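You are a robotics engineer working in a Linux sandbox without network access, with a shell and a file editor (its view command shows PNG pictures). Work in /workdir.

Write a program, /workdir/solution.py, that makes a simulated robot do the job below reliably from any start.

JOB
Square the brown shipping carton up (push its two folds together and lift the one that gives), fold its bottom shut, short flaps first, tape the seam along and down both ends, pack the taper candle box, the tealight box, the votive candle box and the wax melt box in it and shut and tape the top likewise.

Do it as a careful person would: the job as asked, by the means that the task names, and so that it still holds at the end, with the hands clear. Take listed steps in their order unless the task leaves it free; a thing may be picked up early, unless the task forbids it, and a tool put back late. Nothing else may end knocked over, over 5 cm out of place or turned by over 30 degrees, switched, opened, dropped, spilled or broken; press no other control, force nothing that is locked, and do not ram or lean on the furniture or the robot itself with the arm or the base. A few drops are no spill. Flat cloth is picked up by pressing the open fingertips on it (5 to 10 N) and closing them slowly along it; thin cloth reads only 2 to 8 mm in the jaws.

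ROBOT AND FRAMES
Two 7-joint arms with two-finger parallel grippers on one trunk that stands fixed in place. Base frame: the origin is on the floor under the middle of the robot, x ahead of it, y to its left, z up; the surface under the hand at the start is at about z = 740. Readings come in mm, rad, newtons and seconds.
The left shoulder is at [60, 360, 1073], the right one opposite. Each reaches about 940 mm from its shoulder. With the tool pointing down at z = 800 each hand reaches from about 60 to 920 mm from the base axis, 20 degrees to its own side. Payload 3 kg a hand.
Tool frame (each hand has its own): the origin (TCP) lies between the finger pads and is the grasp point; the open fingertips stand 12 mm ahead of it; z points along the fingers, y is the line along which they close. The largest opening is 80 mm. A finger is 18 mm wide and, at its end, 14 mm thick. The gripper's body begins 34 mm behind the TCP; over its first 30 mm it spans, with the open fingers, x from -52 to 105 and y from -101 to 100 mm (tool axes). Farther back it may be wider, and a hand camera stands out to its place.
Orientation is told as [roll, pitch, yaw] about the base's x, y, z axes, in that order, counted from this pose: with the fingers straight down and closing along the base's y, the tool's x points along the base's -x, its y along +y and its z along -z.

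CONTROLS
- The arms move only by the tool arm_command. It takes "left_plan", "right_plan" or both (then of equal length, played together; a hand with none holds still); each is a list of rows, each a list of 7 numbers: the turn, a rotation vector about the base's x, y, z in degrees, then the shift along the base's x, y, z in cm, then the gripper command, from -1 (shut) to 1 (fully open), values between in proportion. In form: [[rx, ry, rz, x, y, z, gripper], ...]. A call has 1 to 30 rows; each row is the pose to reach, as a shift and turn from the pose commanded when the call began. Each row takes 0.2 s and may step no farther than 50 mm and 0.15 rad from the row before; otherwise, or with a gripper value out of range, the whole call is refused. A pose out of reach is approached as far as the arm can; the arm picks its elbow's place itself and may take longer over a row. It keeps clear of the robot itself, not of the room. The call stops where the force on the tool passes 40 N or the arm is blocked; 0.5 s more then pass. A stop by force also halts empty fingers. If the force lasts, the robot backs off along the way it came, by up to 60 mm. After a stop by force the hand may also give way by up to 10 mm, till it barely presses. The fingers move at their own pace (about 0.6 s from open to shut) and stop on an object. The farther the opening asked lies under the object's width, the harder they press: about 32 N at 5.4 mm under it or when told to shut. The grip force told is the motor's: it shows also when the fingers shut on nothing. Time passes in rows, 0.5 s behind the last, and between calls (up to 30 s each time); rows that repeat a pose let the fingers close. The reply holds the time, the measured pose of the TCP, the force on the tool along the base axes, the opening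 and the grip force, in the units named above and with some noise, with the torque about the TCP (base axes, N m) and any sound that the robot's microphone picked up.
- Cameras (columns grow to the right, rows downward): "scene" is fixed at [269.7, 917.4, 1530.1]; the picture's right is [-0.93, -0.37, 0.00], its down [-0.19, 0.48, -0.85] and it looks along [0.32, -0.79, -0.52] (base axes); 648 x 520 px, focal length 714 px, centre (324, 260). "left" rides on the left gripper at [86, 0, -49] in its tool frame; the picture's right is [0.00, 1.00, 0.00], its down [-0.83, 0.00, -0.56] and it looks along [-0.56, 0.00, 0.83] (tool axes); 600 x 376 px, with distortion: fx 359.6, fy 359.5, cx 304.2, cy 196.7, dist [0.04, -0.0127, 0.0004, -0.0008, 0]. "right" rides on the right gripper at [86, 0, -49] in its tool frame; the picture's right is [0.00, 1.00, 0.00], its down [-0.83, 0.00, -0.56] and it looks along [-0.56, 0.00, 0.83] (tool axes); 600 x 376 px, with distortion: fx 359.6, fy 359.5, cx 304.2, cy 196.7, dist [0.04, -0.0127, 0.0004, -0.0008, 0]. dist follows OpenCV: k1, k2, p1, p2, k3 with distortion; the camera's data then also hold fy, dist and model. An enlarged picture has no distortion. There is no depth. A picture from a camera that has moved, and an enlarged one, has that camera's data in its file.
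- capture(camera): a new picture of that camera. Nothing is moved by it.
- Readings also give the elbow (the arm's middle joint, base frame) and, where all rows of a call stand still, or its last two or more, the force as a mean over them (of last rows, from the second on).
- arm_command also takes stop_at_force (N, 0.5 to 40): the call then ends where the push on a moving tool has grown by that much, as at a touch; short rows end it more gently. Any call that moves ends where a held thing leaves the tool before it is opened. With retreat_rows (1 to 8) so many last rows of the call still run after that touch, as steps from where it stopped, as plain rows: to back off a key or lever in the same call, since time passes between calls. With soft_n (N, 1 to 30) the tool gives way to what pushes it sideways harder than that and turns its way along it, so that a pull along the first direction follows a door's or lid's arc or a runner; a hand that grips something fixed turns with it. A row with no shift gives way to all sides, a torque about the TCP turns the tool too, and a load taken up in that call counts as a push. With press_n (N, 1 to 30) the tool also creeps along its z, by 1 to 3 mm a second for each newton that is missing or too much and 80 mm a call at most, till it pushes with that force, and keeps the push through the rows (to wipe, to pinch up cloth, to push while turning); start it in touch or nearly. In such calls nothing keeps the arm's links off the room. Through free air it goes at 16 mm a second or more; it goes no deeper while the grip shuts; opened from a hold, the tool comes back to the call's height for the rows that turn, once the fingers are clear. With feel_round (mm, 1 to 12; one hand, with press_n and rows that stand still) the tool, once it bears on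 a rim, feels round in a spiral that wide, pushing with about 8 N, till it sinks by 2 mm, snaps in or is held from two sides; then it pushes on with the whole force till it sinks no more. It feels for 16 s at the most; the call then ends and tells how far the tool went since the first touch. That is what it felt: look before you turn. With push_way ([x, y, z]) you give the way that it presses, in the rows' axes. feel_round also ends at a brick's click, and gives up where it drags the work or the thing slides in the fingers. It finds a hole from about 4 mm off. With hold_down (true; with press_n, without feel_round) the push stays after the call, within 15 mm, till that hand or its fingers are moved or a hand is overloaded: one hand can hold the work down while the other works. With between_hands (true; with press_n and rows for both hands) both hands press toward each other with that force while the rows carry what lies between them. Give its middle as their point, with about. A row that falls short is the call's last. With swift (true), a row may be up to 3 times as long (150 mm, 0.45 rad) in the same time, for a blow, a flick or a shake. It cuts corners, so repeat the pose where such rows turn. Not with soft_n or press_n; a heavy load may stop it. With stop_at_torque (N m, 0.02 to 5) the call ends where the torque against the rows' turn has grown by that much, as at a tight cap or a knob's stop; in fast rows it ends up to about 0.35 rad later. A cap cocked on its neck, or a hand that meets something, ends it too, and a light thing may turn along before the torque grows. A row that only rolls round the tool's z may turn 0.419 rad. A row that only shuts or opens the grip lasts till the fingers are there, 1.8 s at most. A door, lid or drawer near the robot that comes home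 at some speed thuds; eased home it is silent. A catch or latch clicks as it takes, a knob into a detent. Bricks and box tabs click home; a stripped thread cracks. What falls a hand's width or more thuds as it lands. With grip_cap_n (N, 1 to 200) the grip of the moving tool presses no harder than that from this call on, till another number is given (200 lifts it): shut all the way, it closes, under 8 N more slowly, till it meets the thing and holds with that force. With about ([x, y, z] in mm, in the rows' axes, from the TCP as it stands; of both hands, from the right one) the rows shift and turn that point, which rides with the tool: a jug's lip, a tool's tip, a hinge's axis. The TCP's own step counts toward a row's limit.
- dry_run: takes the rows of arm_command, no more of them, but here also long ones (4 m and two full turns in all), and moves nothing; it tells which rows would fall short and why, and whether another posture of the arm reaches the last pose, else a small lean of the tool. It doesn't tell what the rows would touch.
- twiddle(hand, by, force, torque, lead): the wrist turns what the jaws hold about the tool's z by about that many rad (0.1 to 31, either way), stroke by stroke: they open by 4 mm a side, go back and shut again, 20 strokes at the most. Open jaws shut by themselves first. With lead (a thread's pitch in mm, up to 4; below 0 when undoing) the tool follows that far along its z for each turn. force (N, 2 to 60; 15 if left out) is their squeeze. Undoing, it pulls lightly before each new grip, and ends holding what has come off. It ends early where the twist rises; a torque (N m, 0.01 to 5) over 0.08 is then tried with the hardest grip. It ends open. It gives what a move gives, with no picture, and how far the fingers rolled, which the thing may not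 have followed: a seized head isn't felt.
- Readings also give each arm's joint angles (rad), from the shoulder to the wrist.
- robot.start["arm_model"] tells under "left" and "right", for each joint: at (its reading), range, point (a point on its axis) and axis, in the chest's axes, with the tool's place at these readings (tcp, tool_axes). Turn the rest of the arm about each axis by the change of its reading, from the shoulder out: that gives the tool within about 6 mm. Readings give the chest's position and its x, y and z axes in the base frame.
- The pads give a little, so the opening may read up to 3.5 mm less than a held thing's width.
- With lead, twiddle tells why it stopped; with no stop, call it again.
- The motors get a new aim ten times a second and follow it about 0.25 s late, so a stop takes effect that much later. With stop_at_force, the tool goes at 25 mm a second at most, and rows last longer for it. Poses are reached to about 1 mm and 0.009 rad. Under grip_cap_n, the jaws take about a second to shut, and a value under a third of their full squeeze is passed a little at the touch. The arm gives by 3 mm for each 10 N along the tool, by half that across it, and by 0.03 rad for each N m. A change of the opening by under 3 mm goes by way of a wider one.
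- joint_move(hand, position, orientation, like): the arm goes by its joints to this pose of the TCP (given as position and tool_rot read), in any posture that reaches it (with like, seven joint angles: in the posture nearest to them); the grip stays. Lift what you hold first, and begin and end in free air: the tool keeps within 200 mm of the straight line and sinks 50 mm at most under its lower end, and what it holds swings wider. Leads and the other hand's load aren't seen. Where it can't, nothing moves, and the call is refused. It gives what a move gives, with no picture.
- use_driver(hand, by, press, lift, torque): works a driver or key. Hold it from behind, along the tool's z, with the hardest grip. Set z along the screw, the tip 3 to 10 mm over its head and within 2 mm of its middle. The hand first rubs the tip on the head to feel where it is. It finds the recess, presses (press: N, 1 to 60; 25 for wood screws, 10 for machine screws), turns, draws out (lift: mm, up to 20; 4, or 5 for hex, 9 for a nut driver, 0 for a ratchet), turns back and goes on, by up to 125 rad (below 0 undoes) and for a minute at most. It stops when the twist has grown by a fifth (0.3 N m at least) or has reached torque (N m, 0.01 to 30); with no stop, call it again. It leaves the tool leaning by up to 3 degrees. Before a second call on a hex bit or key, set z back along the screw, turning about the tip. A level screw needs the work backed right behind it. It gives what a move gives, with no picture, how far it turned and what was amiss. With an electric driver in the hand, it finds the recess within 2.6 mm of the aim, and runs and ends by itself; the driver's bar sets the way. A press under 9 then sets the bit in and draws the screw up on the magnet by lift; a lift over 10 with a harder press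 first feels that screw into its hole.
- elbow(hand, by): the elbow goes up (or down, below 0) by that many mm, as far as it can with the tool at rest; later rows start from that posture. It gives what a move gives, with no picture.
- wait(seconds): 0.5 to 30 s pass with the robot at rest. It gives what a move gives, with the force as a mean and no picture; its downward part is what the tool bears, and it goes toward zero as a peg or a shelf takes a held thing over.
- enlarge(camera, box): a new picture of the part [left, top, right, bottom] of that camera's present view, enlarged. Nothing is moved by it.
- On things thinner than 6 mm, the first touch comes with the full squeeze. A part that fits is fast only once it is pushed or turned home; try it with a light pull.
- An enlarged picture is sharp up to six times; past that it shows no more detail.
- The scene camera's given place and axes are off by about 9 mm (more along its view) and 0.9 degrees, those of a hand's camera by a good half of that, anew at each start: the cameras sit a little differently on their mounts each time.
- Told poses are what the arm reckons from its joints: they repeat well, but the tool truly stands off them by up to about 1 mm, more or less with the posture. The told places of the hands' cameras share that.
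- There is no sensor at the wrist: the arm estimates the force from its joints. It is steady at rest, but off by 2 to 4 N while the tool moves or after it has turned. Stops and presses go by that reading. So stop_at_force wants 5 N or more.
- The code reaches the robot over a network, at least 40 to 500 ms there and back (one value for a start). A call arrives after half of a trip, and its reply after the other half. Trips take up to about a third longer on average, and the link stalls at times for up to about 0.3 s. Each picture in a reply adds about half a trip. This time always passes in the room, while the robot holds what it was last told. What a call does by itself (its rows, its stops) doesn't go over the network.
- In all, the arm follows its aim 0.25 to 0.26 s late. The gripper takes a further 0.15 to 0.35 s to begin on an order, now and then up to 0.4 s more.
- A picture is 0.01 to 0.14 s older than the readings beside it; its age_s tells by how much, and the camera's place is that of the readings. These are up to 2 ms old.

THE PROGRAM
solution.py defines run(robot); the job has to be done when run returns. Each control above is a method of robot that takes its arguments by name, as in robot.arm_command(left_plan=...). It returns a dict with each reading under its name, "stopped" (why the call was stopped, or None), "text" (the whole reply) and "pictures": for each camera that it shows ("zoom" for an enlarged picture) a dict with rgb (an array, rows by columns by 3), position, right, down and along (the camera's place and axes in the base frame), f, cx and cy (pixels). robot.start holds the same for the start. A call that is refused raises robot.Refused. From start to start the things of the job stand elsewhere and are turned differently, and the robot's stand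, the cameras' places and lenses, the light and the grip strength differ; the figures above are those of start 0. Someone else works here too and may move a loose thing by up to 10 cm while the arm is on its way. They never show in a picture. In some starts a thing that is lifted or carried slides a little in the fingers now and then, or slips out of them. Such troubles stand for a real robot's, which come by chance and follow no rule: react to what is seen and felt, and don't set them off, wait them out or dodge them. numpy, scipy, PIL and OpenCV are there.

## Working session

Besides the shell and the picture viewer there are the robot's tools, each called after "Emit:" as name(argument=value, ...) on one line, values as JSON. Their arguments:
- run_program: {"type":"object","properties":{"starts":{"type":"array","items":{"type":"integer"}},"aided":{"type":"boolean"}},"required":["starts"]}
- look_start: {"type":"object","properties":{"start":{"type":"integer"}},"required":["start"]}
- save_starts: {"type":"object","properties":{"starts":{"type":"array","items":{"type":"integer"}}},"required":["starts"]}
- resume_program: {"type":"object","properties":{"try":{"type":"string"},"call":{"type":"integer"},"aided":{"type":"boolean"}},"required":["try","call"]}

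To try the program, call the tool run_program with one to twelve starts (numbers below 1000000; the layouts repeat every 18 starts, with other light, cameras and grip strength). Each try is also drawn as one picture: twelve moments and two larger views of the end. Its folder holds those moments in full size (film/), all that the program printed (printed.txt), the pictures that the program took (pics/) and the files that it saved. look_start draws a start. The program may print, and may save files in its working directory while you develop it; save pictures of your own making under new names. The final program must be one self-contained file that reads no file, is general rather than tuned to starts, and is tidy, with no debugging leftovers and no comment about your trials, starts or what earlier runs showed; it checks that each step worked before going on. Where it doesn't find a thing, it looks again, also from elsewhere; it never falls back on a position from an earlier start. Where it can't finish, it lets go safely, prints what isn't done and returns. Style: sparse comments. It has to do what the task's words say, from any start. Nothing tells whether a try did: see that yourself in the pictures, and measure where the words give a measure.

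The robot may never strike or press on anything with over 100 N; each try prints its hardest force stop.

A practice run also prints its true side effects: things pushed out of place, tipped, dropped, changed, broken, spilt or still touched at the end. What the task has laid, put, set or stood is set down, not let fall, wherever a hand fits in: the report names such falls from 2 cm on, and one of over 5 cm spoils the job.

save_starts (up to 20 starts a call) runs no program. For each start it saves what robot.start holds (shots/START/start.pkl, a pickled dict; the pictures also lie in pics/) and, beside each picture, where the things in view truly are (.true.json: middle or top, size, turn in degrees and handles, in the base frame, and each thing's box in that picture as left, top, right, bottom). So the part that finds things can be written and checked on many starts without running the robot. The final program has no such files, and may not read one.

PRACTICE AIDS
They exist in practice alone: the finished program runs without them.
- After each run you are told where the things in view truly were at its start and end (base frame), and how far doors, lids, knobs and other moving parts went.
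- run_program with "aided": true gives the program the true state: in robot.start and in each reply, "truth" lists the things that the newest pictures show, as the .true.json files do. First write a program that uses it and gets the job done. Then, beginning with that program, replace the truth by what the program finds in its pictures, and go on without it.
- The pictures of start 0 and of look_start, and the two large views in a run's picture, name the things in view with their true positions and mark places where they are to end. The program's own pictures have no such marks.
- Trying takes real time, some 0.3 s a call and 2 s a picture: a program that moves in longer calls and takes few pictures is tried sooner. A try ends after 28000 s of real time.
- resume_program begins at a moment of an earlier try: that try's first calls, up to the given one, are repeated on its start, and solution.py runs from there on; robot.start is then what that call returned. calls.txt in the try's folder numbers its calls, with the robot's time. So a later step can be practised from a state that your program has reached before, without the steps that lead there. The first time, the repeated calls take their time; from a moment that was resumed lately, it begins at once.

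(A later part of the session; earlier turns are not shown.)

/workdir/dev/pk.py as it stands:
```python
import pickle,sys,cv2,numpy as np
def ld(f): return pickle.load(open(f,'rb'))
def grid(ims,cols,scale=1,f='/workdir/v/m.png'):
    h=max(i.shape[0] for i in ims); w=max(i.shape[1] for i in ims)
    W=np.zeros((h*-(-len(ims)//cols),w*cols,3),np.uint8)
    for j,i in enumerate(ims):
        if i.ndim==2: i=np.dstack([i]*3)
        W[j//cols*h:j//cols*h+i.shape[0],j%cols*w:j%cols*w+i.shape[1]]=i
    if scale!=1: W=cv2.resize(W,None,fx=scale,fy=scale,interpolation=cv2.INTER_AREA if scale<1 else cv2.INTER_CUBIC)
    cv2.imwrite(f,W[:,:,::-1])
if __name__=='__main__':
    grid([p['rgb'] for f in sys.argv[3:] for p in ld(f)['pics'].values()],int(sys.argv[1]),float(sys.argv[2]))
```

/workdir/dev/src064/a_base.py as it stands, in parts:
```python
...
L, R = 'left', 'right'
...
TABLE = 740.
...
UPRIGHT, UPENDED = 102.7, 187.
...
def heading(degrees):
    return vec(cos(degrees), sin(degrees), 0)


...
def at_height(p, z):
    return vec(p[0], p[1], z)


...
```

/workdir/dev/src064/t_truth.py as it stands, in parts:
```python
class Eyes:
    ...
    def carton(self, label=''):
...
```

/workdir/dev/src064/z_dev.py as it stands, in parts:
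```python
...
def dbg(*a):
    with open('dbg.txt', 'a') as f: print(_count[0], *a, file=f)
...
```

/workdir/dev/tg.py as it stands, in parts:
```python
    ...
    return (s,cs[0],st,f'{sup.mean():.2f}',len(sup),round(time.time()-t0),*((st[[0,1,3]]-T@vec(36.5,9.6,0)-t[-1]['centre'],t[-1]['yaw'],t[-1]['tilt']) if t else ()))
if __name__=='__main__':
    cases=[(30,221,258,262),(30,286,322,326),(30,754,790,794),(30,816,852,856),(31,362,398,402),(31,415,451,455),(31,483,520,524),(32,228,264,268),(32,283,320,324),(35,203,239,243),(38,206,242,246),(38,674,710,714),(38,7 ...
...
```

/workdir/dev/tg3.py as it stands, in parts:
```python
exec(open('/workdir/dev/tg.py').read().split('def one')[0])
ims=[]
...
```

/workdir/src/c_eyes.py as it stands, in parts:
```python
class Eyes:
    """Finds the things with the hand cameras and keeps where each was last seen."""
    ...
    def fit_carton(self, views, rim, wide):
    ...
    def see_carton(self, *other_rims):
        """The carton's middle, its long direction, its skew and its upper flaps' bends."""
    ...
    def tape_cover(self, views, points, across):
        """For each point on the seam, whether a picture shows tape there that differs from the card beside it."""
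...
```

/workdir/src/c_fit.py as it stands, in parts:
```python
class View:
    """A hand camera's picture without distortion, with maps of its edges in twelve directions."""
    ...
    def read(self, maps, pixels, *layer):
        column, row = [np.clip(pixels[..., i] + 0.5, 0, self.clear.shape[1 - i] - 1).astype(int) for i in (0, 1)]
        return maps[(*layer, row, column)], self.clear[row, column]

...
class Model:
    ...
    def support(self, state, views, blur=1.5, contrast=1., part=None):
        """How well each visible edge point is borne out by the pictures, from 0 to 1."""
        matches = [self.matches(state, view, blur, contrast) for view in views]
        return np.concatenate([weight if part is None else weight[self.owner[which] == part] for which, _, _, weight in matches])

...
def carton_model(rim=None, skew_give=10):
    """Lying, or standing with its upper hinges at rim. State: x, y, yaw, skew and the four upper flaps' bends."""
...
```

```bash
cd /workdir; cp -r src dev/src065; grep -n -A40 '== turning the carton over' runs/065_start102/dbg.txt | cut -c1-250 | head -30; for s in 103 109; do echo == $s; grep -e FAILED -e thud -e fit_fallen -e 'hang\|tip_gun\|== draw' -e cover runs/065_start$s/dbg.txt | cut -c1-260; done; for s in 100 101 104 105 106 107 108 110 111; do echo $s $(grep cover runs/065_start$s/dbg.txt | cut -d' ' -f3) $(grep '!!' runs/065_start$s/dbg.txt | grep -v 'heard: \(rip\|snap\)' | cut -c1-150); done
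```

```text
50:274 == turning the carton over t 570
51-285 C [487.  32.  20.  90.  72.  83.  85.  85.] 0.65
52-296 press 10 4.8
53-297 !! the right forearm leant on something, up to 21 N stopped in row 8 (right hand): the arm was blocked (forearm on something outside); the commanded pose is now the measured one
54-297 FAILED Failed('stopped in row 8 (right hand): the arm was blocked (forearm on something outside); the commanded pose is now the measured one') ['turn_over:1489', 'both:1477']
55-298 !! the right forearm leant on something, up to 10 N
56-299 !! the right forearm leant on something, up to 18 N stopped in row 2 (right hand): the arm was blocked; the commanded pose is now the measured one
57:307 == turning the carton over t 623
58-317 C [489.  42.  18.  90.  -0.  -1.  -2.  -1.] 0.59
59-317 == packing the taper candle box t 635
60-321 found taper candle box [ 676.7 -133.1 -152. ]
61-326 grip 47.2 22.0
62-332 set_down [  0.    0.6 174.2]
63-333 FAILED Failed('the box met something on its way down') ['pack:1682']
64-337 set_down [ 0.1 -0.4  0.3]
65-343 == packing the taper candle box t 684
66-352 C [489.  42.  18.  90.  -0.  -1.  -3.  -0.] 0.60
67-362 found taper candle box [ 676.3 -133.  -151.7]
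68-367 grip 47.2 21.8
69-373 set_down [  0.3   0.2 173.6]
70-374 FAILED Failed('the box met something on its way down') ['pack:1682']
71-378 set_down [-0.  -0.2 -0.5]
72-385 == packing the taper candle box t 755
73-394 C [489.  42.  18.  89.  -0.   0.  -3.  -0.] 0.62
74-404 found taper candle box [ 675.9 -132.1 -151.2]
75-409 grip 47.2 21.8
76-415 set_down [  0.    0.5 174.4]
77-416 FAILED Failed('the box met something on its way down') ['pack:1682']
78-420 set_down [-0.5  0.2  0.3]
79-426 == packing the taper candle box t 824
== 103
24 == draw t 71
224 FAILED Failed('an arm could not reach') ['shut:1164', 'tape:1350', 'roll:1331']
331 tape_cover #############################################
339 tape_cover ###########
342 tape_cover ###########
421 == draw t 915
657 tape_cover #############################################
665 tape_cover ###########
668 tape_cover ###########
== 109
254 tape_cover #############################################
263 tape_cover ###########
267 tape_cover ...........
295 FAILED Failed('stopped in row 5 (left hand): the held thing left the tool; the commanded pose is now the measured one') ['shut:1164', 'tape:1335', 'take_gun:1286', 'shift:264']
314 tape_cover #############################################
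323 tape_cover ###########
326 tape_cover ...........
349 fit_fallen_gun [704.  189.2 -88.9 768.8  -0.2   0.2] 0.85
380 !! heard: thud stopped in row 10 (left hand): the held thing left the tool; the commanded pose is now the measured one
380 FAILED Failed('stopped in row 10 (left hand): the held thing left the tool; the commanded pose is now the measured one') ['shut:1164', 'tape:1336']
397 tape_cover #############################################
406 tape_cover ###########
409 tape_cover ...........
433 fit_fallen_gun [602.4 197.2 -93.1 798.2  -6.4  90.2] 0.76
433 == tip_gun t 752
466 fit_fallen_gun [523.8 458.1 -91.2 768.9   0.    0.5] 0.84
556 tape_cover #############################################
565 tape_cover ###########
568 tape_cover ###########
639 FAILED Failed('stopped in row 6 (right hand): the held thing left the tool; the commanded pose is now the measured one') ['pack:1681', '<genexpr>:1681', 'lower_in:1657', 'travel:302', 'rise:318']
934 tape_cover #############################################
943 tape_cover ###########
946 tape_cover ###########
100 ############################################# ########### ########### ############################################# ########### ###########
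101 ############################################# ########### ########### ############################################# ########### ###########
104 ############################################# ########### ########### ############################################# ########### ###########
105 ############################################# ########### ########### ############################################# ########### ###########
106 ############################################# ########### ########### ############################################# ########### ###########
107 ############################################# ########### ########### ############################################# ########### ###########
108 ############################################# ########### ########### ############################################# ########### ###########
110 ############################################# ########### ########### ############################################# ########### ########### 294 !! left SHORT: row 2 (row 2: joint 5, 6 at its end ; short by 38.0 mm and 0.017 rad)
111 ############################################# ########### ########### ############################################# ########### ###########
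```

View /workdir/runs/065_start102/film.png

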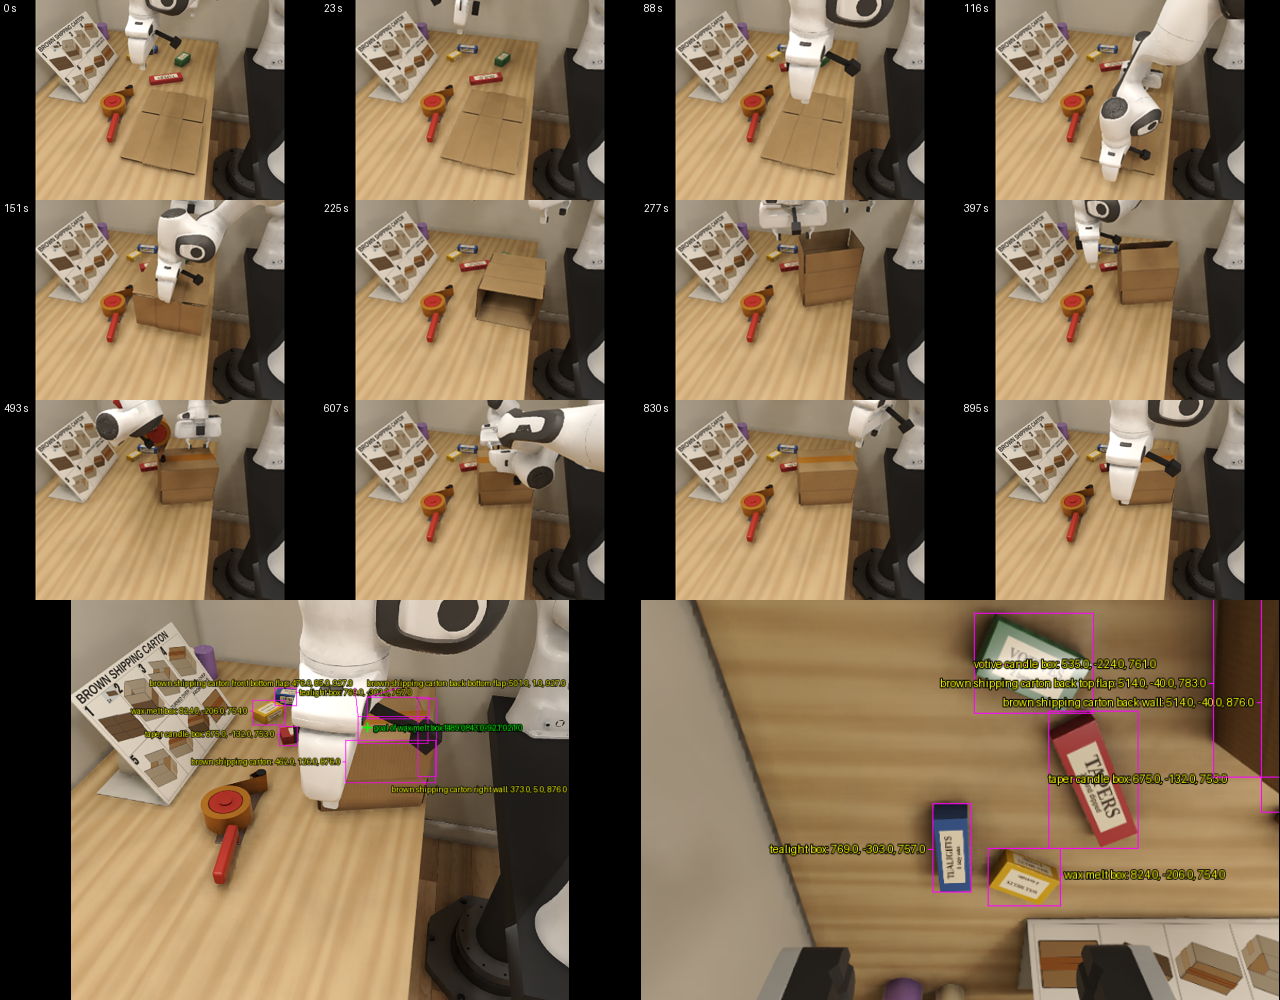

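```bash
cd /workdir; ./lg 065 102 283 307 r; echo; for s in 100 101 103 104 105 106 107 108 109 110 111; do n=$(grep -A3 '== turning the carton over' runs/065_start$s/dbg.txt | grep 'press 10' | cut -d' ' -f1); echo "$s $(grep survey runs/065_start$s/dbg.txt | cut -d' ' -f3,4)"; ./lg 065 $s $n $((n+1)) r; done
```

```text
283 r [656 -87 1223] [-0.01 -0.07 2.53] [1.1 -0.3 0.4] [-0.14 0.48 0.81 1.16 -0.27 1.66 -1.94] [263 -329 1327] 56.2
286 r [535 -102 1040] [-0 -0.53 1.92] [-1.1 -0.4 0.2] [-0.49 0.03 0.85 2.16 0.6 1.03 -1.89] [146 -336 1387] 80.0
287 r [535 -102 1041] [-0 -0.53 1.92] [-1.3 -0.8 0.1] [-0.49 0.03 0.85 2.16 0.59 1.03 -1.89] [146 -336 1387] 80.0
291 r [528 -84 864] [-0.01 -1.08 1.92] [-5.7 2.4 0.6] [-0.49 0.66 0.79 2.16 0.86 0.88 -2.4] [298 -421 1288] 80.0
293 r [522 -65 864] [-0.01 -1.08 1.92] [-4.3 1.5 -0.8] [-0.47 0.66 0.81 2.16 0.88 0.84 -2.39] [300 -415 1288] 80.0
294 r [522 -66 864] [-0.01 -1.08 1.92] [-3.5 -4 -1.1] [-0.47 0.66 0.81 2.16 0.88 0.84 -2.39] [300 -415 1288] 80.0
297 r [523 -65 917] [-0 -1.3 1.92] [-5.6 1.2 -0.4] [-0.59 0.67 0.89 2.15 0.96 1.03 -2.42] [292 -439 1289] 80.0
298 r [522 -64 917] [-0 -1.3 1.92] [-6.3 2.3 1.2] [-0.59 0.67 0.89 2.15 0.96 1.03 -2.42] [292 -439 1289] 80.0
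299 r [523 -65 922] [-0 -1.3 1.92] [-6.4 2.4 0.5] [-0.6 0.65 0.9 2.15 0.97 1.04 -2.41] [289 -438 1292] 80.0
300 r [522 -65 1081] [-0 -1.3 1.92] [-5.6 2 -0.3] [-0.81 0.27 1.1 2.15 1.12 1.31 -2.22] [195 -396 1368] 80.0
301 r [522 -65 1080] [-0 -1.3 1.92] [-5.9 2.2 0.7] [-0.81 0.27 1.1 2.15 1.12 1.31 -2.22] [197 -398 1367] 80.0
302 r [524 -122 1085] [0 -0.98 1.43] [-4.7 1.8 -1.3] [-0.85 -0.38 1.01 2.4 1.46 1.22 -2.05] [63 -257 1383] 80.0
303 r [526 -177 1091] [-0 -0.65 0.96] [-5.7 1.1 -2.1] [-0.87 -0.72 1.02 2.48 1.37 1.05 -1.54] [0 -181 1339] 80.0
304 r [526 -178 1090] [-0 -0.65 0.96] [-5.3 1.2 -2.3] [-0.18 -0.38 0.48 2.52 1 0.65 -1.38] [19 -314 1394] 80.0
305 r [528 -233 1095] [0 -0.33 0.48] [-7 0.4 -3.3] [-0.47 -0.45 0.68 2.46 0.53 0.79 -0.61] [11 -278 1385] 80.0
306 r [529 -290 1101] [0 -0 -0] [-7.2 0.6 -4] [-0.7 -0.35 0.78 2.26 0.27 1.15 -0.07] [57 -281 1390] 80.0
307 r [530 -290 1101] [0 -0.01 0] [-7.3 0.6 -4.6] [-0.7 -0.35 0.78 2.26 0.27 1.15 -0.07] [57 -281 1390] 80.0

100 340 -632
317 r [534 -60 864] [0 -1.08 1.94] [5.5 -8 -0.4] [-0 0.54 0.32 2.07 1.1 1.08 -2.49] [290 -335 1303] 79.8
318 r [533 -58 980] [1.57 0.21 0.37] [9.1 -7.5 1.1] [-0.14 0.5 0.35 2.05 1.31 1.55 -0.72] [282 -362 1312] 79.8
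101 440 -632
297 r [565 -33 863] [0 -1.08 1.95] [2.9 -10.5 1.6] [0.06 0.62 0.29 1.93 1.09 1.1 -2.43] [307 -322 1283] 79.7
298 r [564 -31 979] [1.57 0.21 0.38] [5.2 -8.9 1.4] [-0.06 0.58 0.32 1.91 1.33 1.54 -0.67] [301 -349 1294] 79.7
103 442 -582
364 r [593 -33 863] [-0.01 -1.08 1.95] [2.8 -12.5 0.4] [0.1 0.67 0.23 1.84 1.09 1.13 -2.4] [316 -314 1271] 79.8
365 r [592 -31 979] [1.57 0.21 0.36] [3 -9.1 3.8] [-0.02 0.64 0.27 1.81 1.34 1.56 -0.64] [312 -344 1280] 79.8
104 390 -532
301 r [526 -62 864] [0.01 -1.08 1.95] [5.1 -9.3 2.6] [-0.07 0.54 0.39 2.1 1.08 1.06 -2.48] [290 -345 1305] 79.6
302 r [525 -59 980] [1.57 0.21 0.38] [5.9 -8.7 2.7] [-0.19 0.5 0.4 2.07 1.29 1.54 -0.73] [280 -369 1315] 79.6
105 390 -532
278 r [527 -62 863] [-0 -1.08 1.93] [3.9 -9.2 -1.2] [0.14 0.51 0.16 2.1 1.19 1.13 -2.53] [281 -315 1309] 79.9
279 r [526 -59 978] [1.57 0.21 0.36] [5 -8.5 -0.8] [0.02 0.46 0.17 2.08 1.38 1.61 -0.76] [274 -341 1319] 79.9
106 392 -534
305 r [523 -68 863] [0.01 -1.08 1.91] [1.4 -11.6 1.9] [0.13 0.49 0.16 2.12 1.2 1.13 -2.54] [278 -318 1313] 80.0
306 r [523 -66 980] [1.57 0.21 0.35] [5.3 -18 -2.1] [0.02 0.44 0.17 2.1 1.38 1.61 -0.77] [269 -343 1323] 80.0
107 342 -586
281 r [526 -67 864] [0 -1.08 1.95] [4.2 -12.6 -3.4] [0.08 0.51 0.22 2.1 1.15 1.13 -2.52] [282 -324 1310] 80.2
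282 r [525 -64 980] [1.57 0.21 0.37] [9.1 -20.8 -0.9] [-0.06 0.47 0.25 2.08 1.34 1.6 -0.75] [275 -352 1319] 80.2
108 440 -582
267 r [568 -34 864] [0 -1.08 1.95] [5.8 -6.6 1.6] [0.04 0.63 0.3 1.92 1.08 1.09 -2.42] [308 -325 1282] 80.0
268 r [568 -32 980] [1.57 0.22 0.37] [6 -6.3 1.4] [-0.08 0.59 0.34 1.9 1.32 1.53 -0.66] [302 -352 1292] 80.0
109 242 -584
590 r [495 -93 863] [-0.01 -1.08 1.88] [-0.1 -7.8 -5.1] [-0.33 0.48 0.61 2.27 1.09 0.94 -2.54] [271 -382 1321] 80.0
591 r [494 -91 979] [1.58 0.21 0.31] [-2 -6.1 -8.1] [-0.47 0.44 0.63 2.25 1.28 1.46 -0.79] [255 -404 1331] 80.0
110 342 -584
275 r [531 -66 863] [-0 -1.08 1.95] [3.2 -8.1 -2.3] [-0 0.53 0.31 2.09 1.11 1.09 -2.5] [288 -336 1306] 79.9
276 r [530 -63 980] [1.57 0.21 0.38] [2.7 -10.8 -1.9] [-0.13 0.49 0.33 2.06 1.31 1.57 -0.73] [280 -362 1314] 79.9
111 342 -534
296 r [548 -42 864] [-0 -1.08 1.95] [3.9 -11.9 1.4] [0.14 0.57 0.18 2 1.16 1.13 -2.48] [293 -310 1296] 80.0
297 r [548 -39 980] [1.57 0.21 0.38] [4.9 -18.2 1.2] [0.02 0.53 0.21 1.98 1.37 1.59 -0.71] [288 -338 1306] 80.0
```

```bash
cd /workdir; sed -n '/== tape/,/tape_cover/p' runs/065_start103/dbg.txt | head -42 | cut -c1-200; ./lg 065 103 215 226 l; echo; sed -n '/== tape/,/tape_cover/p' runs/065_start109/dbg.txt | head -20 | cut -c1-200
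```

```text
186 == tape t 418
194 found tape gun [870.2 187.9 -81.2]
199 grip 22.1 30.1
201 held_gun [-0.5  0.9  0.  -1.1  0.5 -0.4]
204 held_gun [-0.5  0.9  0.  -1.4  0.5 -0.4]
208 held_gun [ 0.3  1.1  0.  -0.6  0.1 -0.3]
223 held_gun [ 0.2  0.7  0.  -0.8  0.1 -0.2]
224 !! left SHORT: row 14 (row 14: joint 6 at its end ; short by 1.0 mm and 0.052 rad) heard: rip
224 FAILED Failed('an arm could not reach') ['shut:1164', 'tape:1350', 'roll:1331']
233 !! heard: snap
237 held_gun [ 1.5 -0.   0.  -0.2 -0.2 -0.3]
245 == folding and taping the bottom t 548
254 C [554.  61.  22.  90.  50.  88.  50.  89.] 0.80
254 == tape t 559
262 found tape gun [871.2 188.2 -80.6]
267 grip 22.1 30.2
269 held_gun [ 1.2 -0.6  0.  -0.5  0.3 -0.5]
272 held_gun [ 1.  -0.5  0.  -0.9  0.2 -0.5]
276 held_gun [ 1.9  0.6  0.  -0.1 -0.1 -0.4]
291 held_gun [ 1.6  0.8  0.   0.1 -0.1 -0.3]
292 !! heard: rip, rip, rip
296 held_gun [ 5.   1.1  0.   3.2 -1.8 -0.3]
297 !! heard: rip, rip
299 !! heard: rip, rip, rip, rip
300 !! heard: rip, rip, rip, rip
301 !! heard: rip, rip
305 held_gun [ 4.1  1.6  0.   2.5 -1.3 -0.3]
307 !! heard: rip, rip, rip
308 !! heard: snap
319 held_gun [ 7.4 -0.3  0.   1.5 -0.3 -0.6]
331 C [555.  63.  21.  89.  73.  84.  85.  84.] 0.70
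331 == taped t 734
331 tape_cover #############################################
579 == tape t 1244
587 found tape gun [872.3 187.8 -80.3]
592 grip 22.1 29.8
594 held_gun [-0.1 -0.3  0.  -1.1  0.6 -0.5]
597 held_gun [-0.3 -0.4  0.  -1.1  0.5 -0.4]
601 held_gun [ 0.1  0.8  0.  -0.9  0.2 -0.3]
616 held_gun [ 0.2  0.8  0.  -0.7  0.3 -0.3]
617 !! heard: rip, rip, rip
621 held_gun [ 3.5  0.8  0.   1.  -0.6 -0.3]
215 l [346 -21 1126] [-0 -1.1 -1.2] [0.9 -1.5 -1.4] [-1.32 0.67 2.36 2.84 0.52 -0.36 -0.92] [155 492 1356] 21.9
219 l [350 -19 1063] [-0 -1.1 -1.2] [1.1 -1.6 -0.7] [-1 0.7 1.96 2.89 0.33 -0.57 -0.92] [221 472 1334] 21.9
220 l [351 -20 1063] [-0 -1.1 -1.2] [1.1 -1.3 0.1] [-1 0.7 1.96 2.89 0.33 -0.57 -0.92] [221 471 1334] 21.9
221 l [350 -20 1063] [-0 -1.1 -1.2] [0.4 -2.3 -1] [-1 0.7 1.96 2.89 0.33 -0.57 -0.92] [221 471 1334] 21.9
224 l [372 -11 1059] [0.2 -1.08 -1.39] [-5.9 -3.8 0.4] [-1.1 0.56 1.9 2.88 0 -0.55 -0.71] [195 454 1355] 23.4
225 l [375 -10 1059] [0.28 -1.08 -1.45] [-0.5 -0.8 -0.7] [-1.11 0.53 1.92 2.88 0.01 -0.57 -0.72] [190 447 1360] 21.9

175 == tape t 338
184 found tape gun [698.2 188.4 -84.1]
189 grip 21.8 26.7
191 held_gun [ 0.6  0.9  0.  -0.4  0.9 -0.3]
194 held_gun [ 0.8  1.   0.  -0.5  0.9 -0.4]
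198 held_gun [ 1.9 -0.4  0.  -0.1  0.3 -0.3]
213 held_gun [ 1.8 -0.6  0.  -0.   0.4 -0.3]
214 !! heard: rip, rip, rip
218 held_gun [ 4.9 -0.4  0.   3.4 -1.8 -0.4]
219 !! heard: rip, rip
221 !! heard: rip, rip, rip, rip
222 !! heard: rip, rip, rip, rip
223 !! heard: rip
227 held_gun [ 1.6  4.9  0.   3.2 -1.7 -1.4]
228 !! heard: rip
229 !! heard: rip, rip
230 !! heard: snap
240 held_gun [ 9.8  0.9  0.   3.4 -1.2 -0.3]
254 C [464.   6.  17.  88.  76.  86.  85.  85.] 0.67
254 == taped t 495
```

```bash
cd /workdir; ./lg 065 103 184 215 l; echo; ./lg 065 103 252 292 l; python3 - <<'EOF'
import glob,re,ast
def log(d):
    o={}
    for l in open(d+'/log.txt'):
        n,h,rest=l.split(' ',2); o[int(n),h]=[ast.literal_eval(x) for x in re.findall(r'\[[^\]]*\]',rest)]
    return o
def at(o,n,h):
    while (n,h) not in o: n-=1
    return o[n,h]
for d in sorted(glob.glob('/workdir/runs/065_start*')):
    o=log(d); L=open(d+'/dbg.txt').read().split('\n')
    for i,l in enumerate(L):
        if '== tape t' in l:
            hs=[int(x.split()[0]) for x in L[i:i+12] if 'held_gun' in x]
            if len(hs)>=4: print(d[-3:],hs[0],at(o,hs[0],'l')[3],at(o,hs[2],'l')[3],at(o,hs[3],'l')[3])
EOF
```

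```text
184 l [364 167 1222] [0 -0.07 -0.61] [0.1 0.8 4.6] [0.05 -0.73 0.36 2.31 0.26 1.46 -0.3] [-94 338 1360] 79.7
192 l [771 154 1004] [0 0 0.32] [-1.6 0.9 3] [0 0.73 0.42 1.23 -0.29 1.25 0.74] [326 326 1259] 79.7
193 l [771 154 1003] [0 0 0.31] [-1.6 1 2.6] [0 0.72 0.42 1.23 -0.29 1.24 0.73] [326 326 1260] 79.7
195 l [834 257 840] [-0 0.48 1.72] [-3.4 3.2 2.2] [-0.18 1.03 0.35 1.18 0.22 0.9 1.58] [371 387 1169] 39.7
196 l [833 257 839] [-0 0.48 1.72] [-3.5 3.1 1.8] [-0.18 1.03 0.35 1.18 0.22 0.9 1.58] [371 387 1170] 39.7
198 l [834 257 770] [-0 0.47 1.72] [-2.3 3.8 3.6] [-0.15 1.17 0.33 1.11 0.22 0.84 1.54] [382 382 1125] 39.7
202 l [833 257 798] [0 0.48 1.72] [-2.7 4.6 -1.4] [-0.16 1.1 0.34 1.15 0.24 0.86 1.55] [378 385 1145] 22.1
203 l [833 257 799] [-0 0.48 1.72] [-3.3 4.5 -1.9] [-0.16 1.1 0.34 1.15 0.24 0.86 1.55] [377 385 1146] 22.1
205 l [786 185 1174] [-0.88 -0.21 0.17] [-1.1 1.4 -2.4] [-0.64 0.58 0.98 1.51 0.4 0.85 0] [271 433 1312] 21.9
206 l [350 -19 1195] [-0.02 -1.09 -1.18] [1.7 -1.1 -1.9] [-1.68 0.67 2.7 2.75 0.51 -0.09 -0.78] [80 500 1367] 21.9
207 l [350 -18 1196] [0.01 -1.09 -1.2] [1.6 -0.8 -2.5] [-1.69 0.67 2.7 2.76 0.51 -0.09 -0.78] [79 501 1367] 21.9
209 l [346 -21 1126] [-0 -1.1 -1.2] [1.5 0.1 -1.1] [-1.31 0.67 2.36 2.84 0.52 -0.36 -0.92] [155 492 1356] 21.9

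252 l [360 174 1222] [-0 -0.06 -0.61] [0.5 0.9 4.1] [0.29 -0.7 0.18 2.33 0.13 1.44 -0.18] [-81 387 1367] 39.8
260 l [771 157 1003] [-0 0 0.32] [-1.9 0.8 4.1] [0.18 0.69 0.15 1.25 -0.09 1.22 0.64] [317 302 1266] 39.8
263 l [833 258 839] [0 0.48 1.74] [-3.5 3.9 1.8] [-0.02 1 0.1 1.18 0.49 0.93 1.48] [370 358 1176] 39.8
266 l [834 259 770] [-0 0.48 1.74] [-5.1 4.6 4.2] [-0.02 1.14 0.11 1.1 0.49 0.87 1.44] [381 356 1131] 39.8
270 l [832 258 799] [0 0.48 1.74] [-4 3.9 -3.7] [-0.02 1.07 0.11 1.15 0.5 0.89 1.45] [377 357 1152] 22.1
271 l [833 258 799] [0 0.48 1.74] [-4.1 3.7 -3.8] [-0.02 1.07 0.11 1.15 0.5 0.89 1.45] [377 357 1152] 22.1
273 l [804 196 1149] [-0.87 -0.14 0.24] [-1.5 1.2 -1.5] [-0.29 0.5 0.48 1.43 0.69 0.94 -0.06] [278 385 1314] 21.9
274 l [375 -10 1195] [-0.02 -1.09 -1.18] [1.1 -2 -2] [-0.21 -0.95 0.82 2.6 1.79 0.97 -1.5] [-147 255 1303] 21.9
275 l [376 -10 1196] [-0.02 -1.09 -1.18] [0.9 -2 -2.2] [-0.21 -0.95 0.82 2.6 1.79 0.97 -1.5] [-147 255 1303] 21.9
277 l [371 -13 1127] [-0.02 -1.09 -1.18] [-0.1 -0.9 1.1] [-0.21 -0.91 0.95 2.68 1.98 0.92 -1.66] [-141 249 1306] 21.9
279 l [371 -13 1126] [-0.01 -1.09 -1.18] [-0.8 -2.2 0] [-0.21 -0.91 0.95 2.68 1.98 0.92 -1.66] [-140 249 1306] 21.9
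282 l [371 -13 1127] [-0.01 -1.09 -1.18] [0.5 -1.3 -0.1] [-0.21 -0.91 0.95 2.68 1.98 0.92 -1.66] [-140 249 1306] 21.9
283 l [371 -12 1127] [-0.02 -1.1 -1.18] [1.2 -1.2 -0.7] [-0.21 -0.91 0.95 2.68 1.98 0.92 -1.66] [-140 249 1306] 21.9
284 l [371 -13 1127] [-0.01 -1.1 -1.18] [1.3 -1 -0.5] [-0.21 -0.91 0.95 2.68 1.98 0.92 -1.66] [-140 249 1306] 21.9
287 l [375 -11 1063] [-0.02 -1.1 -1.18] [1.9 -0.8 -1.5] [-0.28 -0.83 1.09 2.72 2.16 0.92 -1.85] [-117 232 1315] 21.9
292 l [399 -2 1098] [0.32 -1.07 -1.48] [-4 -2.8 -0.8] [-0.33 -0.88 1.05 2.67 2.1 0.9 -1.91] [-122 222 1307] 25.1
100 221 [0.15, 0.83, 0.02, 1.67, 0.79, 0.63, 1.26] [0.28, -0.81, 0.67, 2.63, 1.7, 0.57, -1.44] [0.13, -0.65, 0.92, 2.72, 2.25, 0.58, -1.97]
100 536 [0.0, 0.85, 0.19, 1.67, 0.59, 0.57, 1.36] [-0.02, -0.93, 0.96, 2.73, 2.04, 0.79, -1.63] [-0.26, -0.81, 1.36, 2.78, 2.51, 0.87, -2.02]
101 198 [0.08, 1.11, 0.13, 1.2, 0.48, 0.62, 1.8] [-0.22, -1.14, 0.85, 2.66, 1.83, 1.07, -1.4] [-0.25, -1.07, 1.15, 2.8, 2.23, 1.01, -1.7]
101 501 [0.33, 1.14, -0.25, 1.14, 0.92, 0.75, 1.63] [0.35, -0.58, 0.58, 2.68, 1.99, 0.48, -1.9] [0.13, -0.26, 0.78, 2.7, 2.5, 0.61, -2.56]
102 199 [-0.01, 0.81, 0.02, 1.7, 0.76, 0.69, 1.14] [0.24, -0.87, 0.69, 2.65, 1.7, 0.64, -1.42] [0.12, -0.71, 0.94, 2.75, 2.22, 0.63, -1.92]
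103 201 [-0.15, 1.17, 0.33, 1.11, 0.22, 0.84, 1.55] [-1.69, 0.67, 2.7, 2.76, 0.51, -0.09, -0.78] [-1.0, 0.7, 1.96, 2.89, 0.33, -0.57, -0.92]
103 269 [-0.01, 1.14, 0.11, 1.1, 0.49, 0.87, 1.44] [-0.21, -0.95, 0.82, 2.6, 1.79, 0.97, -1.5] [-0.28, -0.83, 1.09, 2.72, 2.16, 0.92, -1.85]
103 594 [0.15, 1.14, -0.16, 1.09, 0.78, 0.94, 1.35] [0.15, -0.56, 0.66, 2.64, 1.93, 0.6, -1.88] [-0.04, -0.23, 0.86, 2.66, 2.38, 0.64, -2.5]
104 203 [-0.03, 1.02, 0.01, 1.33, 0.66, 0.77, 1.38] [0.08, -0.98, 0.82, 2.64, 1.77, 0.74, -1.36] [-0.03, -0.89, 1.11, 2.75, 2.27, 0.73, -1.77]
104 516 [0.12, 1.03, -0.21, 1.31, 0.89, 0.84, 1.3] [0.32, -0.65, 0.74, 2.68, 2.07, 0.45, -1.83] [-0.04, -0.42, 1.11, 2.72, 2.6, 0.61, -2.41]
105 181 [0.02, 0.74, -0.09, 1.83, 0.91, 0.68, 1.03] [0.37, -0.78, 0.62, 2.64, 1.67, 0.49, -1.44] [0.21, -0.62, 0.87, 2.72, 2.28, 0.53, -2.02]
105 489 [0.04, 0.74, -0.1, 1.82, 0.92, 0.7, 1.02] [0.35, -0.62, 0.69, 2.67, 2.04, 0.46, -1.85] [0.03, -0.36, 1.0, 2.71, 2.56, 0.61, -2.47]
106 208 [0.05, 0.95, -0.07, 1.44, 0.75, 0.82, 1.21] [0.25, -0.85, 0.7, 2.64, 1.7, 0.62, -1.43] [0.1, -0.71, 0.96, 2.74, 2.24, 0.62, -1.92]
106 520 [0.11, 0.96, -0.14, 1.42, 0.81, 0.85, 1.19] [0.3, -0.65, 0.72, 2.69, 2.02, 0.53, -1.83] [-0.0, -0.38, 1.04, 2.72, 2.52, 0.64, -2.42]
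107 183 [0.0, 0.82, 0.1, 1.71, 0.76, 0.53, 1.35] [0.17, -0.9, 0.76, 2.64, 1.74, 0.67, -1.4] [0.03, -0.78, 1.04, 2.74, 2.24, 0.66, -1.85]
107 502 [-0.12, 0.83, 0.23, 1.72, 0.61, 0.49, 1.43] [-0.1, -1.04, 1.06, 2.72, 2.09, 0.87, -1.55] [-0.29, -0.98, 1.45, 2.77, 2.55, 0.93, -1.87]
108 174 [0.08, 1.32, 0.06, 0.76, 0.49, 0.97, 1.59] [-0.11, -1.01, 0.79, 2.64, 1.77, 0.94, -1.44] [-0.18, -0.89, 1.07, 2.77, 2.19, 0.89, -1.81]
108 470 [0.16, 1.33, -0.14, 0.75, 0.72, 1.01, 1.53] [0.23, -0.62, 0.65, 2.68, 1.96, 0.55, -1.86] [-0.01, -0.3, 0.9, 2.71, 2.46, 0.64, -2.48]
109 191 [-0.09, 0.69, 0.21, 1.96, 0.7, 0.53, 1.12] [0.22, -0.93, 0.76, 2.65, 1.73, 0.7, -1.38] [0.1, -0.82, 1.04, 2.76, 2.25, 0.69, -1.83]
109 872 [0.2, 0.7, -0.11, 1.92, 0.96, 0.67, 0.97] [0.5, -0.57, 0.63, 2.66, 2.06, 0.38, -1.89] [0.18, -0.31, 0.92, 2.7, 2.61, 0.56, -2.54]
110 178 [0.02, 0.82, 0.09, 1.69, 0.7, 0.63, 1.24] [0.21, -0.85, 0.73, 2.62, 1.71, 0.61, -1.41] [0.06, -0.72, 1.01, 2.72, 2.26, 0.63, -1.91]
110 495 [0.19, 0.83, -0.12, 1.66, 0.9, 0.72, 1.14] [0.39, -0.53, 0.67, 2.61, 2.1, 0.37, -1.92] [0.06, -0.26, 0.97, 2.65, 2.63, 0.54, -2.58]
111 202 [-0.14, 0.87, 0.12, 1.58, 0.57, 0.76, 1.16] [-0.0, -1.0, 0.78, 2.66, 1.76, 0.85, -1.42] [-0.09, -0.89, 1.06, 2.78, 2.2, 0.82, -1.79]
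111 502 [-0.26, 0.89, 0.27, 1.6, 0.41, 0.72, 1.24] [-1.78, 0.44, 2.83, 2.51, 2.39, 0.04, -2.56] [-1.58, 0.21, 2.5, 2.63, 2.72, 0.41, -2.99]
```

```bash
cd /workdir; cat > dev/tp.py <<'EOF'
src=open('/workdir/dev/tg.py').read()
exec(src[:src.index("def one")])
def one(f):
    d=ld(f); out=[f[-30:-15],d['stage']]
    for rim in (UPENDED,UPRIGHT):
        e=Eyes(None,None); vars(e).update(d['eyes'])
        views=[View(p,e.mounts[h],d['widths'][h]) for h,p in d['pics'].items() if h!='scene']
        ok=e.fit_carton(views,rim,False)
        if ok:
            s=e.carton_model.support(e.carton,views); s3=e.carton_model.support(e.carton,views,2,3)
            c,u=at_height(e.carton,TABLE),heading(e.carton[2])
            cov=e.tape_cover(views,c+Z*(UPENDED+2)+np.outer(np.arange(-110,111,5),u),np.cross(Z,u)).mean()
            out+=[f'| {s.mean():.2f} {len(s)} m {(s-.5).sum():.0f} m3 {(s3-.3).sum():.0f} tape {cov:.2f}']
        else: out+=['| no']
    return out
if __name__=='__main__':
    fs=[f for f in sorted(glob.glob('/workdir/runs/065_start*/look_*see_carton.pkl')) if ld(f)['stage']==6]
    for r in Pool(2).map(one,fs): print(*r)
EOF
time OMP_NUM_THREADS=1 python3 dev/tp.py
```

```text
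art100/look_306 6 | 0.65 595 m 88 m3 136 tape 1.00 | 0.61 565 m 62 m3 99 tape 1.00
art100/look_342 6 | 0.60 536 m 56 m3 77 tape 0.00 | 0.73 535 m 126 m3 150 tape 0.00
art101/look_285 6 | 0.66 566 m 89 m3 120 tape 1.00 | 0.57 530 m 39 m3 87 tape 1.00
art101/look_324 6 | 0.63 559 m 71 m3 104 tape 0.00 | 0.78 541 m 152 m3 181 tape 0.00
art102/look_285 6 | 0.65 604 m 90 m3 131 tape 1.00 | 0.60 582 m 59 m3 90 tape 1.00
art102/look_317 6 | 0.63 557 m 72 m3 124 tape 1.00 | 0.59 542 m 51 m3 86 tape 1.00
art103/look_351 6 | 0.70 580 m 116 m3 156 tape 1.00 | 0.61 542 m 59 m3 113 tape 1.00
art103/look_389 6 | 0.69 513 m 96 m3 129 tape 0.00 | 0.75 528 m 134 m3 191 tape 0.00
art104/look_290 6 | 0.68 613 m 109 m3 168 tape 1.00 | 0.61 560 m 59 m3 114 tape 1.00
art104/look_327 6 | 0.67 556 m 96 m3 133 tape 0.00 | 0.80 540 m 164 m3 207 tape 0.00
art105/look_267 6 | 0.64 590 m 84 m3 126 tape 1.00 | 0.60 569 m 57 m3 89 tape 1.00
art105/look_304 6 | 0.59 557 m 52 m3 79 tape 0.02 | 0.75 530 m 131 m3 156 tape 0.02
art106/look_293 6 | 0.63 631 m 81 m3 127 tape 1.00 | 0.64 571 m 80 m3 113 tape 1.00
art106/look_331 6 | 0.59 562 m 50 m3 82 tape 0.00 | 0.78 538 m 148 m3 181 tape 0.00
art107/look_270 6 | 0.69 627 m 119 m3 162 tape 1.00 | 0.61 556 m 61 m3 110 tape 1.00
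art107/look_309 6 | 0.67 537 m 90 m3 118 tape 0.00 | 0.80 539 m 160 m3 201 tape 0.00
art108/look_256 6 | 0.66 594 m 94 m3 108 tape 1.00 | 0.57 545 m 39 m3 66 tape 1.00
art108/look_294 6 | 0.58 563 m 46 m3 60 tape 0.00 | 0.73 533 m 123 m3 132 tape 0.00
art109/look_579 6 | 0.68 591 m 108 m3 143 tape 1.00 | 0.60 568 m 58 m3 92 tape 1.00
art109/look_622 6 | 0.63 545 m 73 m3 107 tape 0.00 | 0.80 532 m 159 m3 195 tape 0.00
art110/look_265 6 | 0.67 610 m 103 m3 139 tape 1.00 | 0.57 564 m 41 m3 88 tape 1.00
art110/look_302 6 | 0.61 566 m 65 m3 85 tape 0.00 | 0.79 537 m 155 m3 174 tape 0.00
art111/look_285 6 | 0.66 547 m 89 m3 108 tape 1.00 | 0.55 533 m 26 m3 70 tape 1.00
art111/look_323 6 | 0.64 559 m 78 m3 93 tape 0.00 | 0.75 544 m 138 m3 165 tape 0.00
real	1m1.461s
user	1m53.748s
sys	0m1.414s
```

```bash
cd /workdir; python3 dev/pk.py 2 1 runs/065_start109/look_254_* runs/065_start109/look_267_* runs/065_start109/look_568_*; ./lg 065 109 222 231 l;  ./lg 065 110 205 219 l; grep -A14 -m1 '== tape t' runs/065_start110/dbg.txt | tail -6
```

```text
222 l [618 53 1104] [-1.03 -0.84 -0.38] [-0.1 0.3 1.4] [-0.3 0.2 0.61 2.03 1.36 1.04 -1.43] [196 353 1370] 23.2
223 l [658 65 1095] [-1.11 -0.76 -0.33] [-1.5 0.8 0.7] [-0.34 0.35 0.63 1.89 1.25 1.06 -1.32] [237 371 1347] 23.2
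228 l [709 80 1057] [-1.25 -0.61 -0.23] [1.1 0.6 3.9] [-0.3 0.59 0.58 1.67 1.16 1.13 -1.15] [295 387 1298] 25.6
229 l [706 80 1020] [-1.25 -0.58 -0.23] [1 0.2 4.2] [-0.3 0.64 0.57 1.68 1.16 1.11 -1.19] [306 388 1286] 31.6
230 l [699 78 1156] [-0.92 -0.92 -0.47] [1.1 1.1 -8.3] [-0.32 0.34 0.61 1.73 1.16 1.04 -1.33] [236 369 1348] 23.2
206 l [375 -16 1123] [0.02 -1.13 -1.21] [-1.4 0.4 -3.5] [0.01 -0.67 0.8 2.65 2.01 0.69 -1.86] [-91 303 1357] 21.8
207 l [376 -16 1122] [0.02 -1.13 -1.21] [-2 0.7 -1.2] [0.01 -0.67 0.8 2.65 2.01 0.69 -1.86] [-91 303 1357] 21.8
208 l [512 37 1124] [-0.65 -1.03 -0.61] [-1.3 0.3 1.9] [-0.19 -0.25 0.61 2.4 1.66 0.91 -1.68] [55 311 1396] 21.8
209 l [641 88 1105] [-1.04 -0.82 -0.3] [-2 -0.2 4] [-0.27 0.19 0.51 2.01 1.37 1.05 -1.41] [197 356 1369] 22.3
210 l [680 104 1097] [-1.12 -0.75 -0.25] [-3.3 0.2 3.9] [-0.27 0.33 0.48 1.87 1.29 1.1 -1.3] [236 369 1348] 22.3
215 l [729 124 1055] [-1.22 -0.62 -0.18] [-0.9 -0.1 -5.8] [-0.29 0.57 0.48 1.66 1.19 1.15 -1.17] [292 390 1300] 22.0
216 l [728 123 1019] [-1.22 -0.62 -0.19] [-2.2 1.9 -7.5] [-0.28 0.62 0.48 1.67 1.19 1.13 -1.23] [304 392 1288] 24.4
217 l [720 119 1158] [-0.91 -0.9 -0.4] [0.3 1.8 -7.2] [-0.29 0.34 0.5 1.71 1.17 1.06 -1.3] [238 371 1347] 22.5
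218 l [720 120 1157] [-0.92 -0.9 -0.4] [-1.1 0.7 -9.4] [-0.29 0.34 0.5 1.71 1.17 1.06 -1.3] [237 372 1347] 22.5
219 l [721 120 1158] [-0.92 -0.9 -0.4] [-0.3 1.4 -8.4] [-0.29 0.34 0.5 1.71 1.17 1.06 -1.3] [237 372 1347] 22.5
206 !! heard: rip, rip
208 !! heard: rip, rip, rip, rip
209 !! heard: rip, rip, rip, rip
210 !! heard: rip, rip
214 held_gun [ 0.7  2.1  0.   1.8 -1.5 -0.6]
216 !! heard: rip, rip, rip
```

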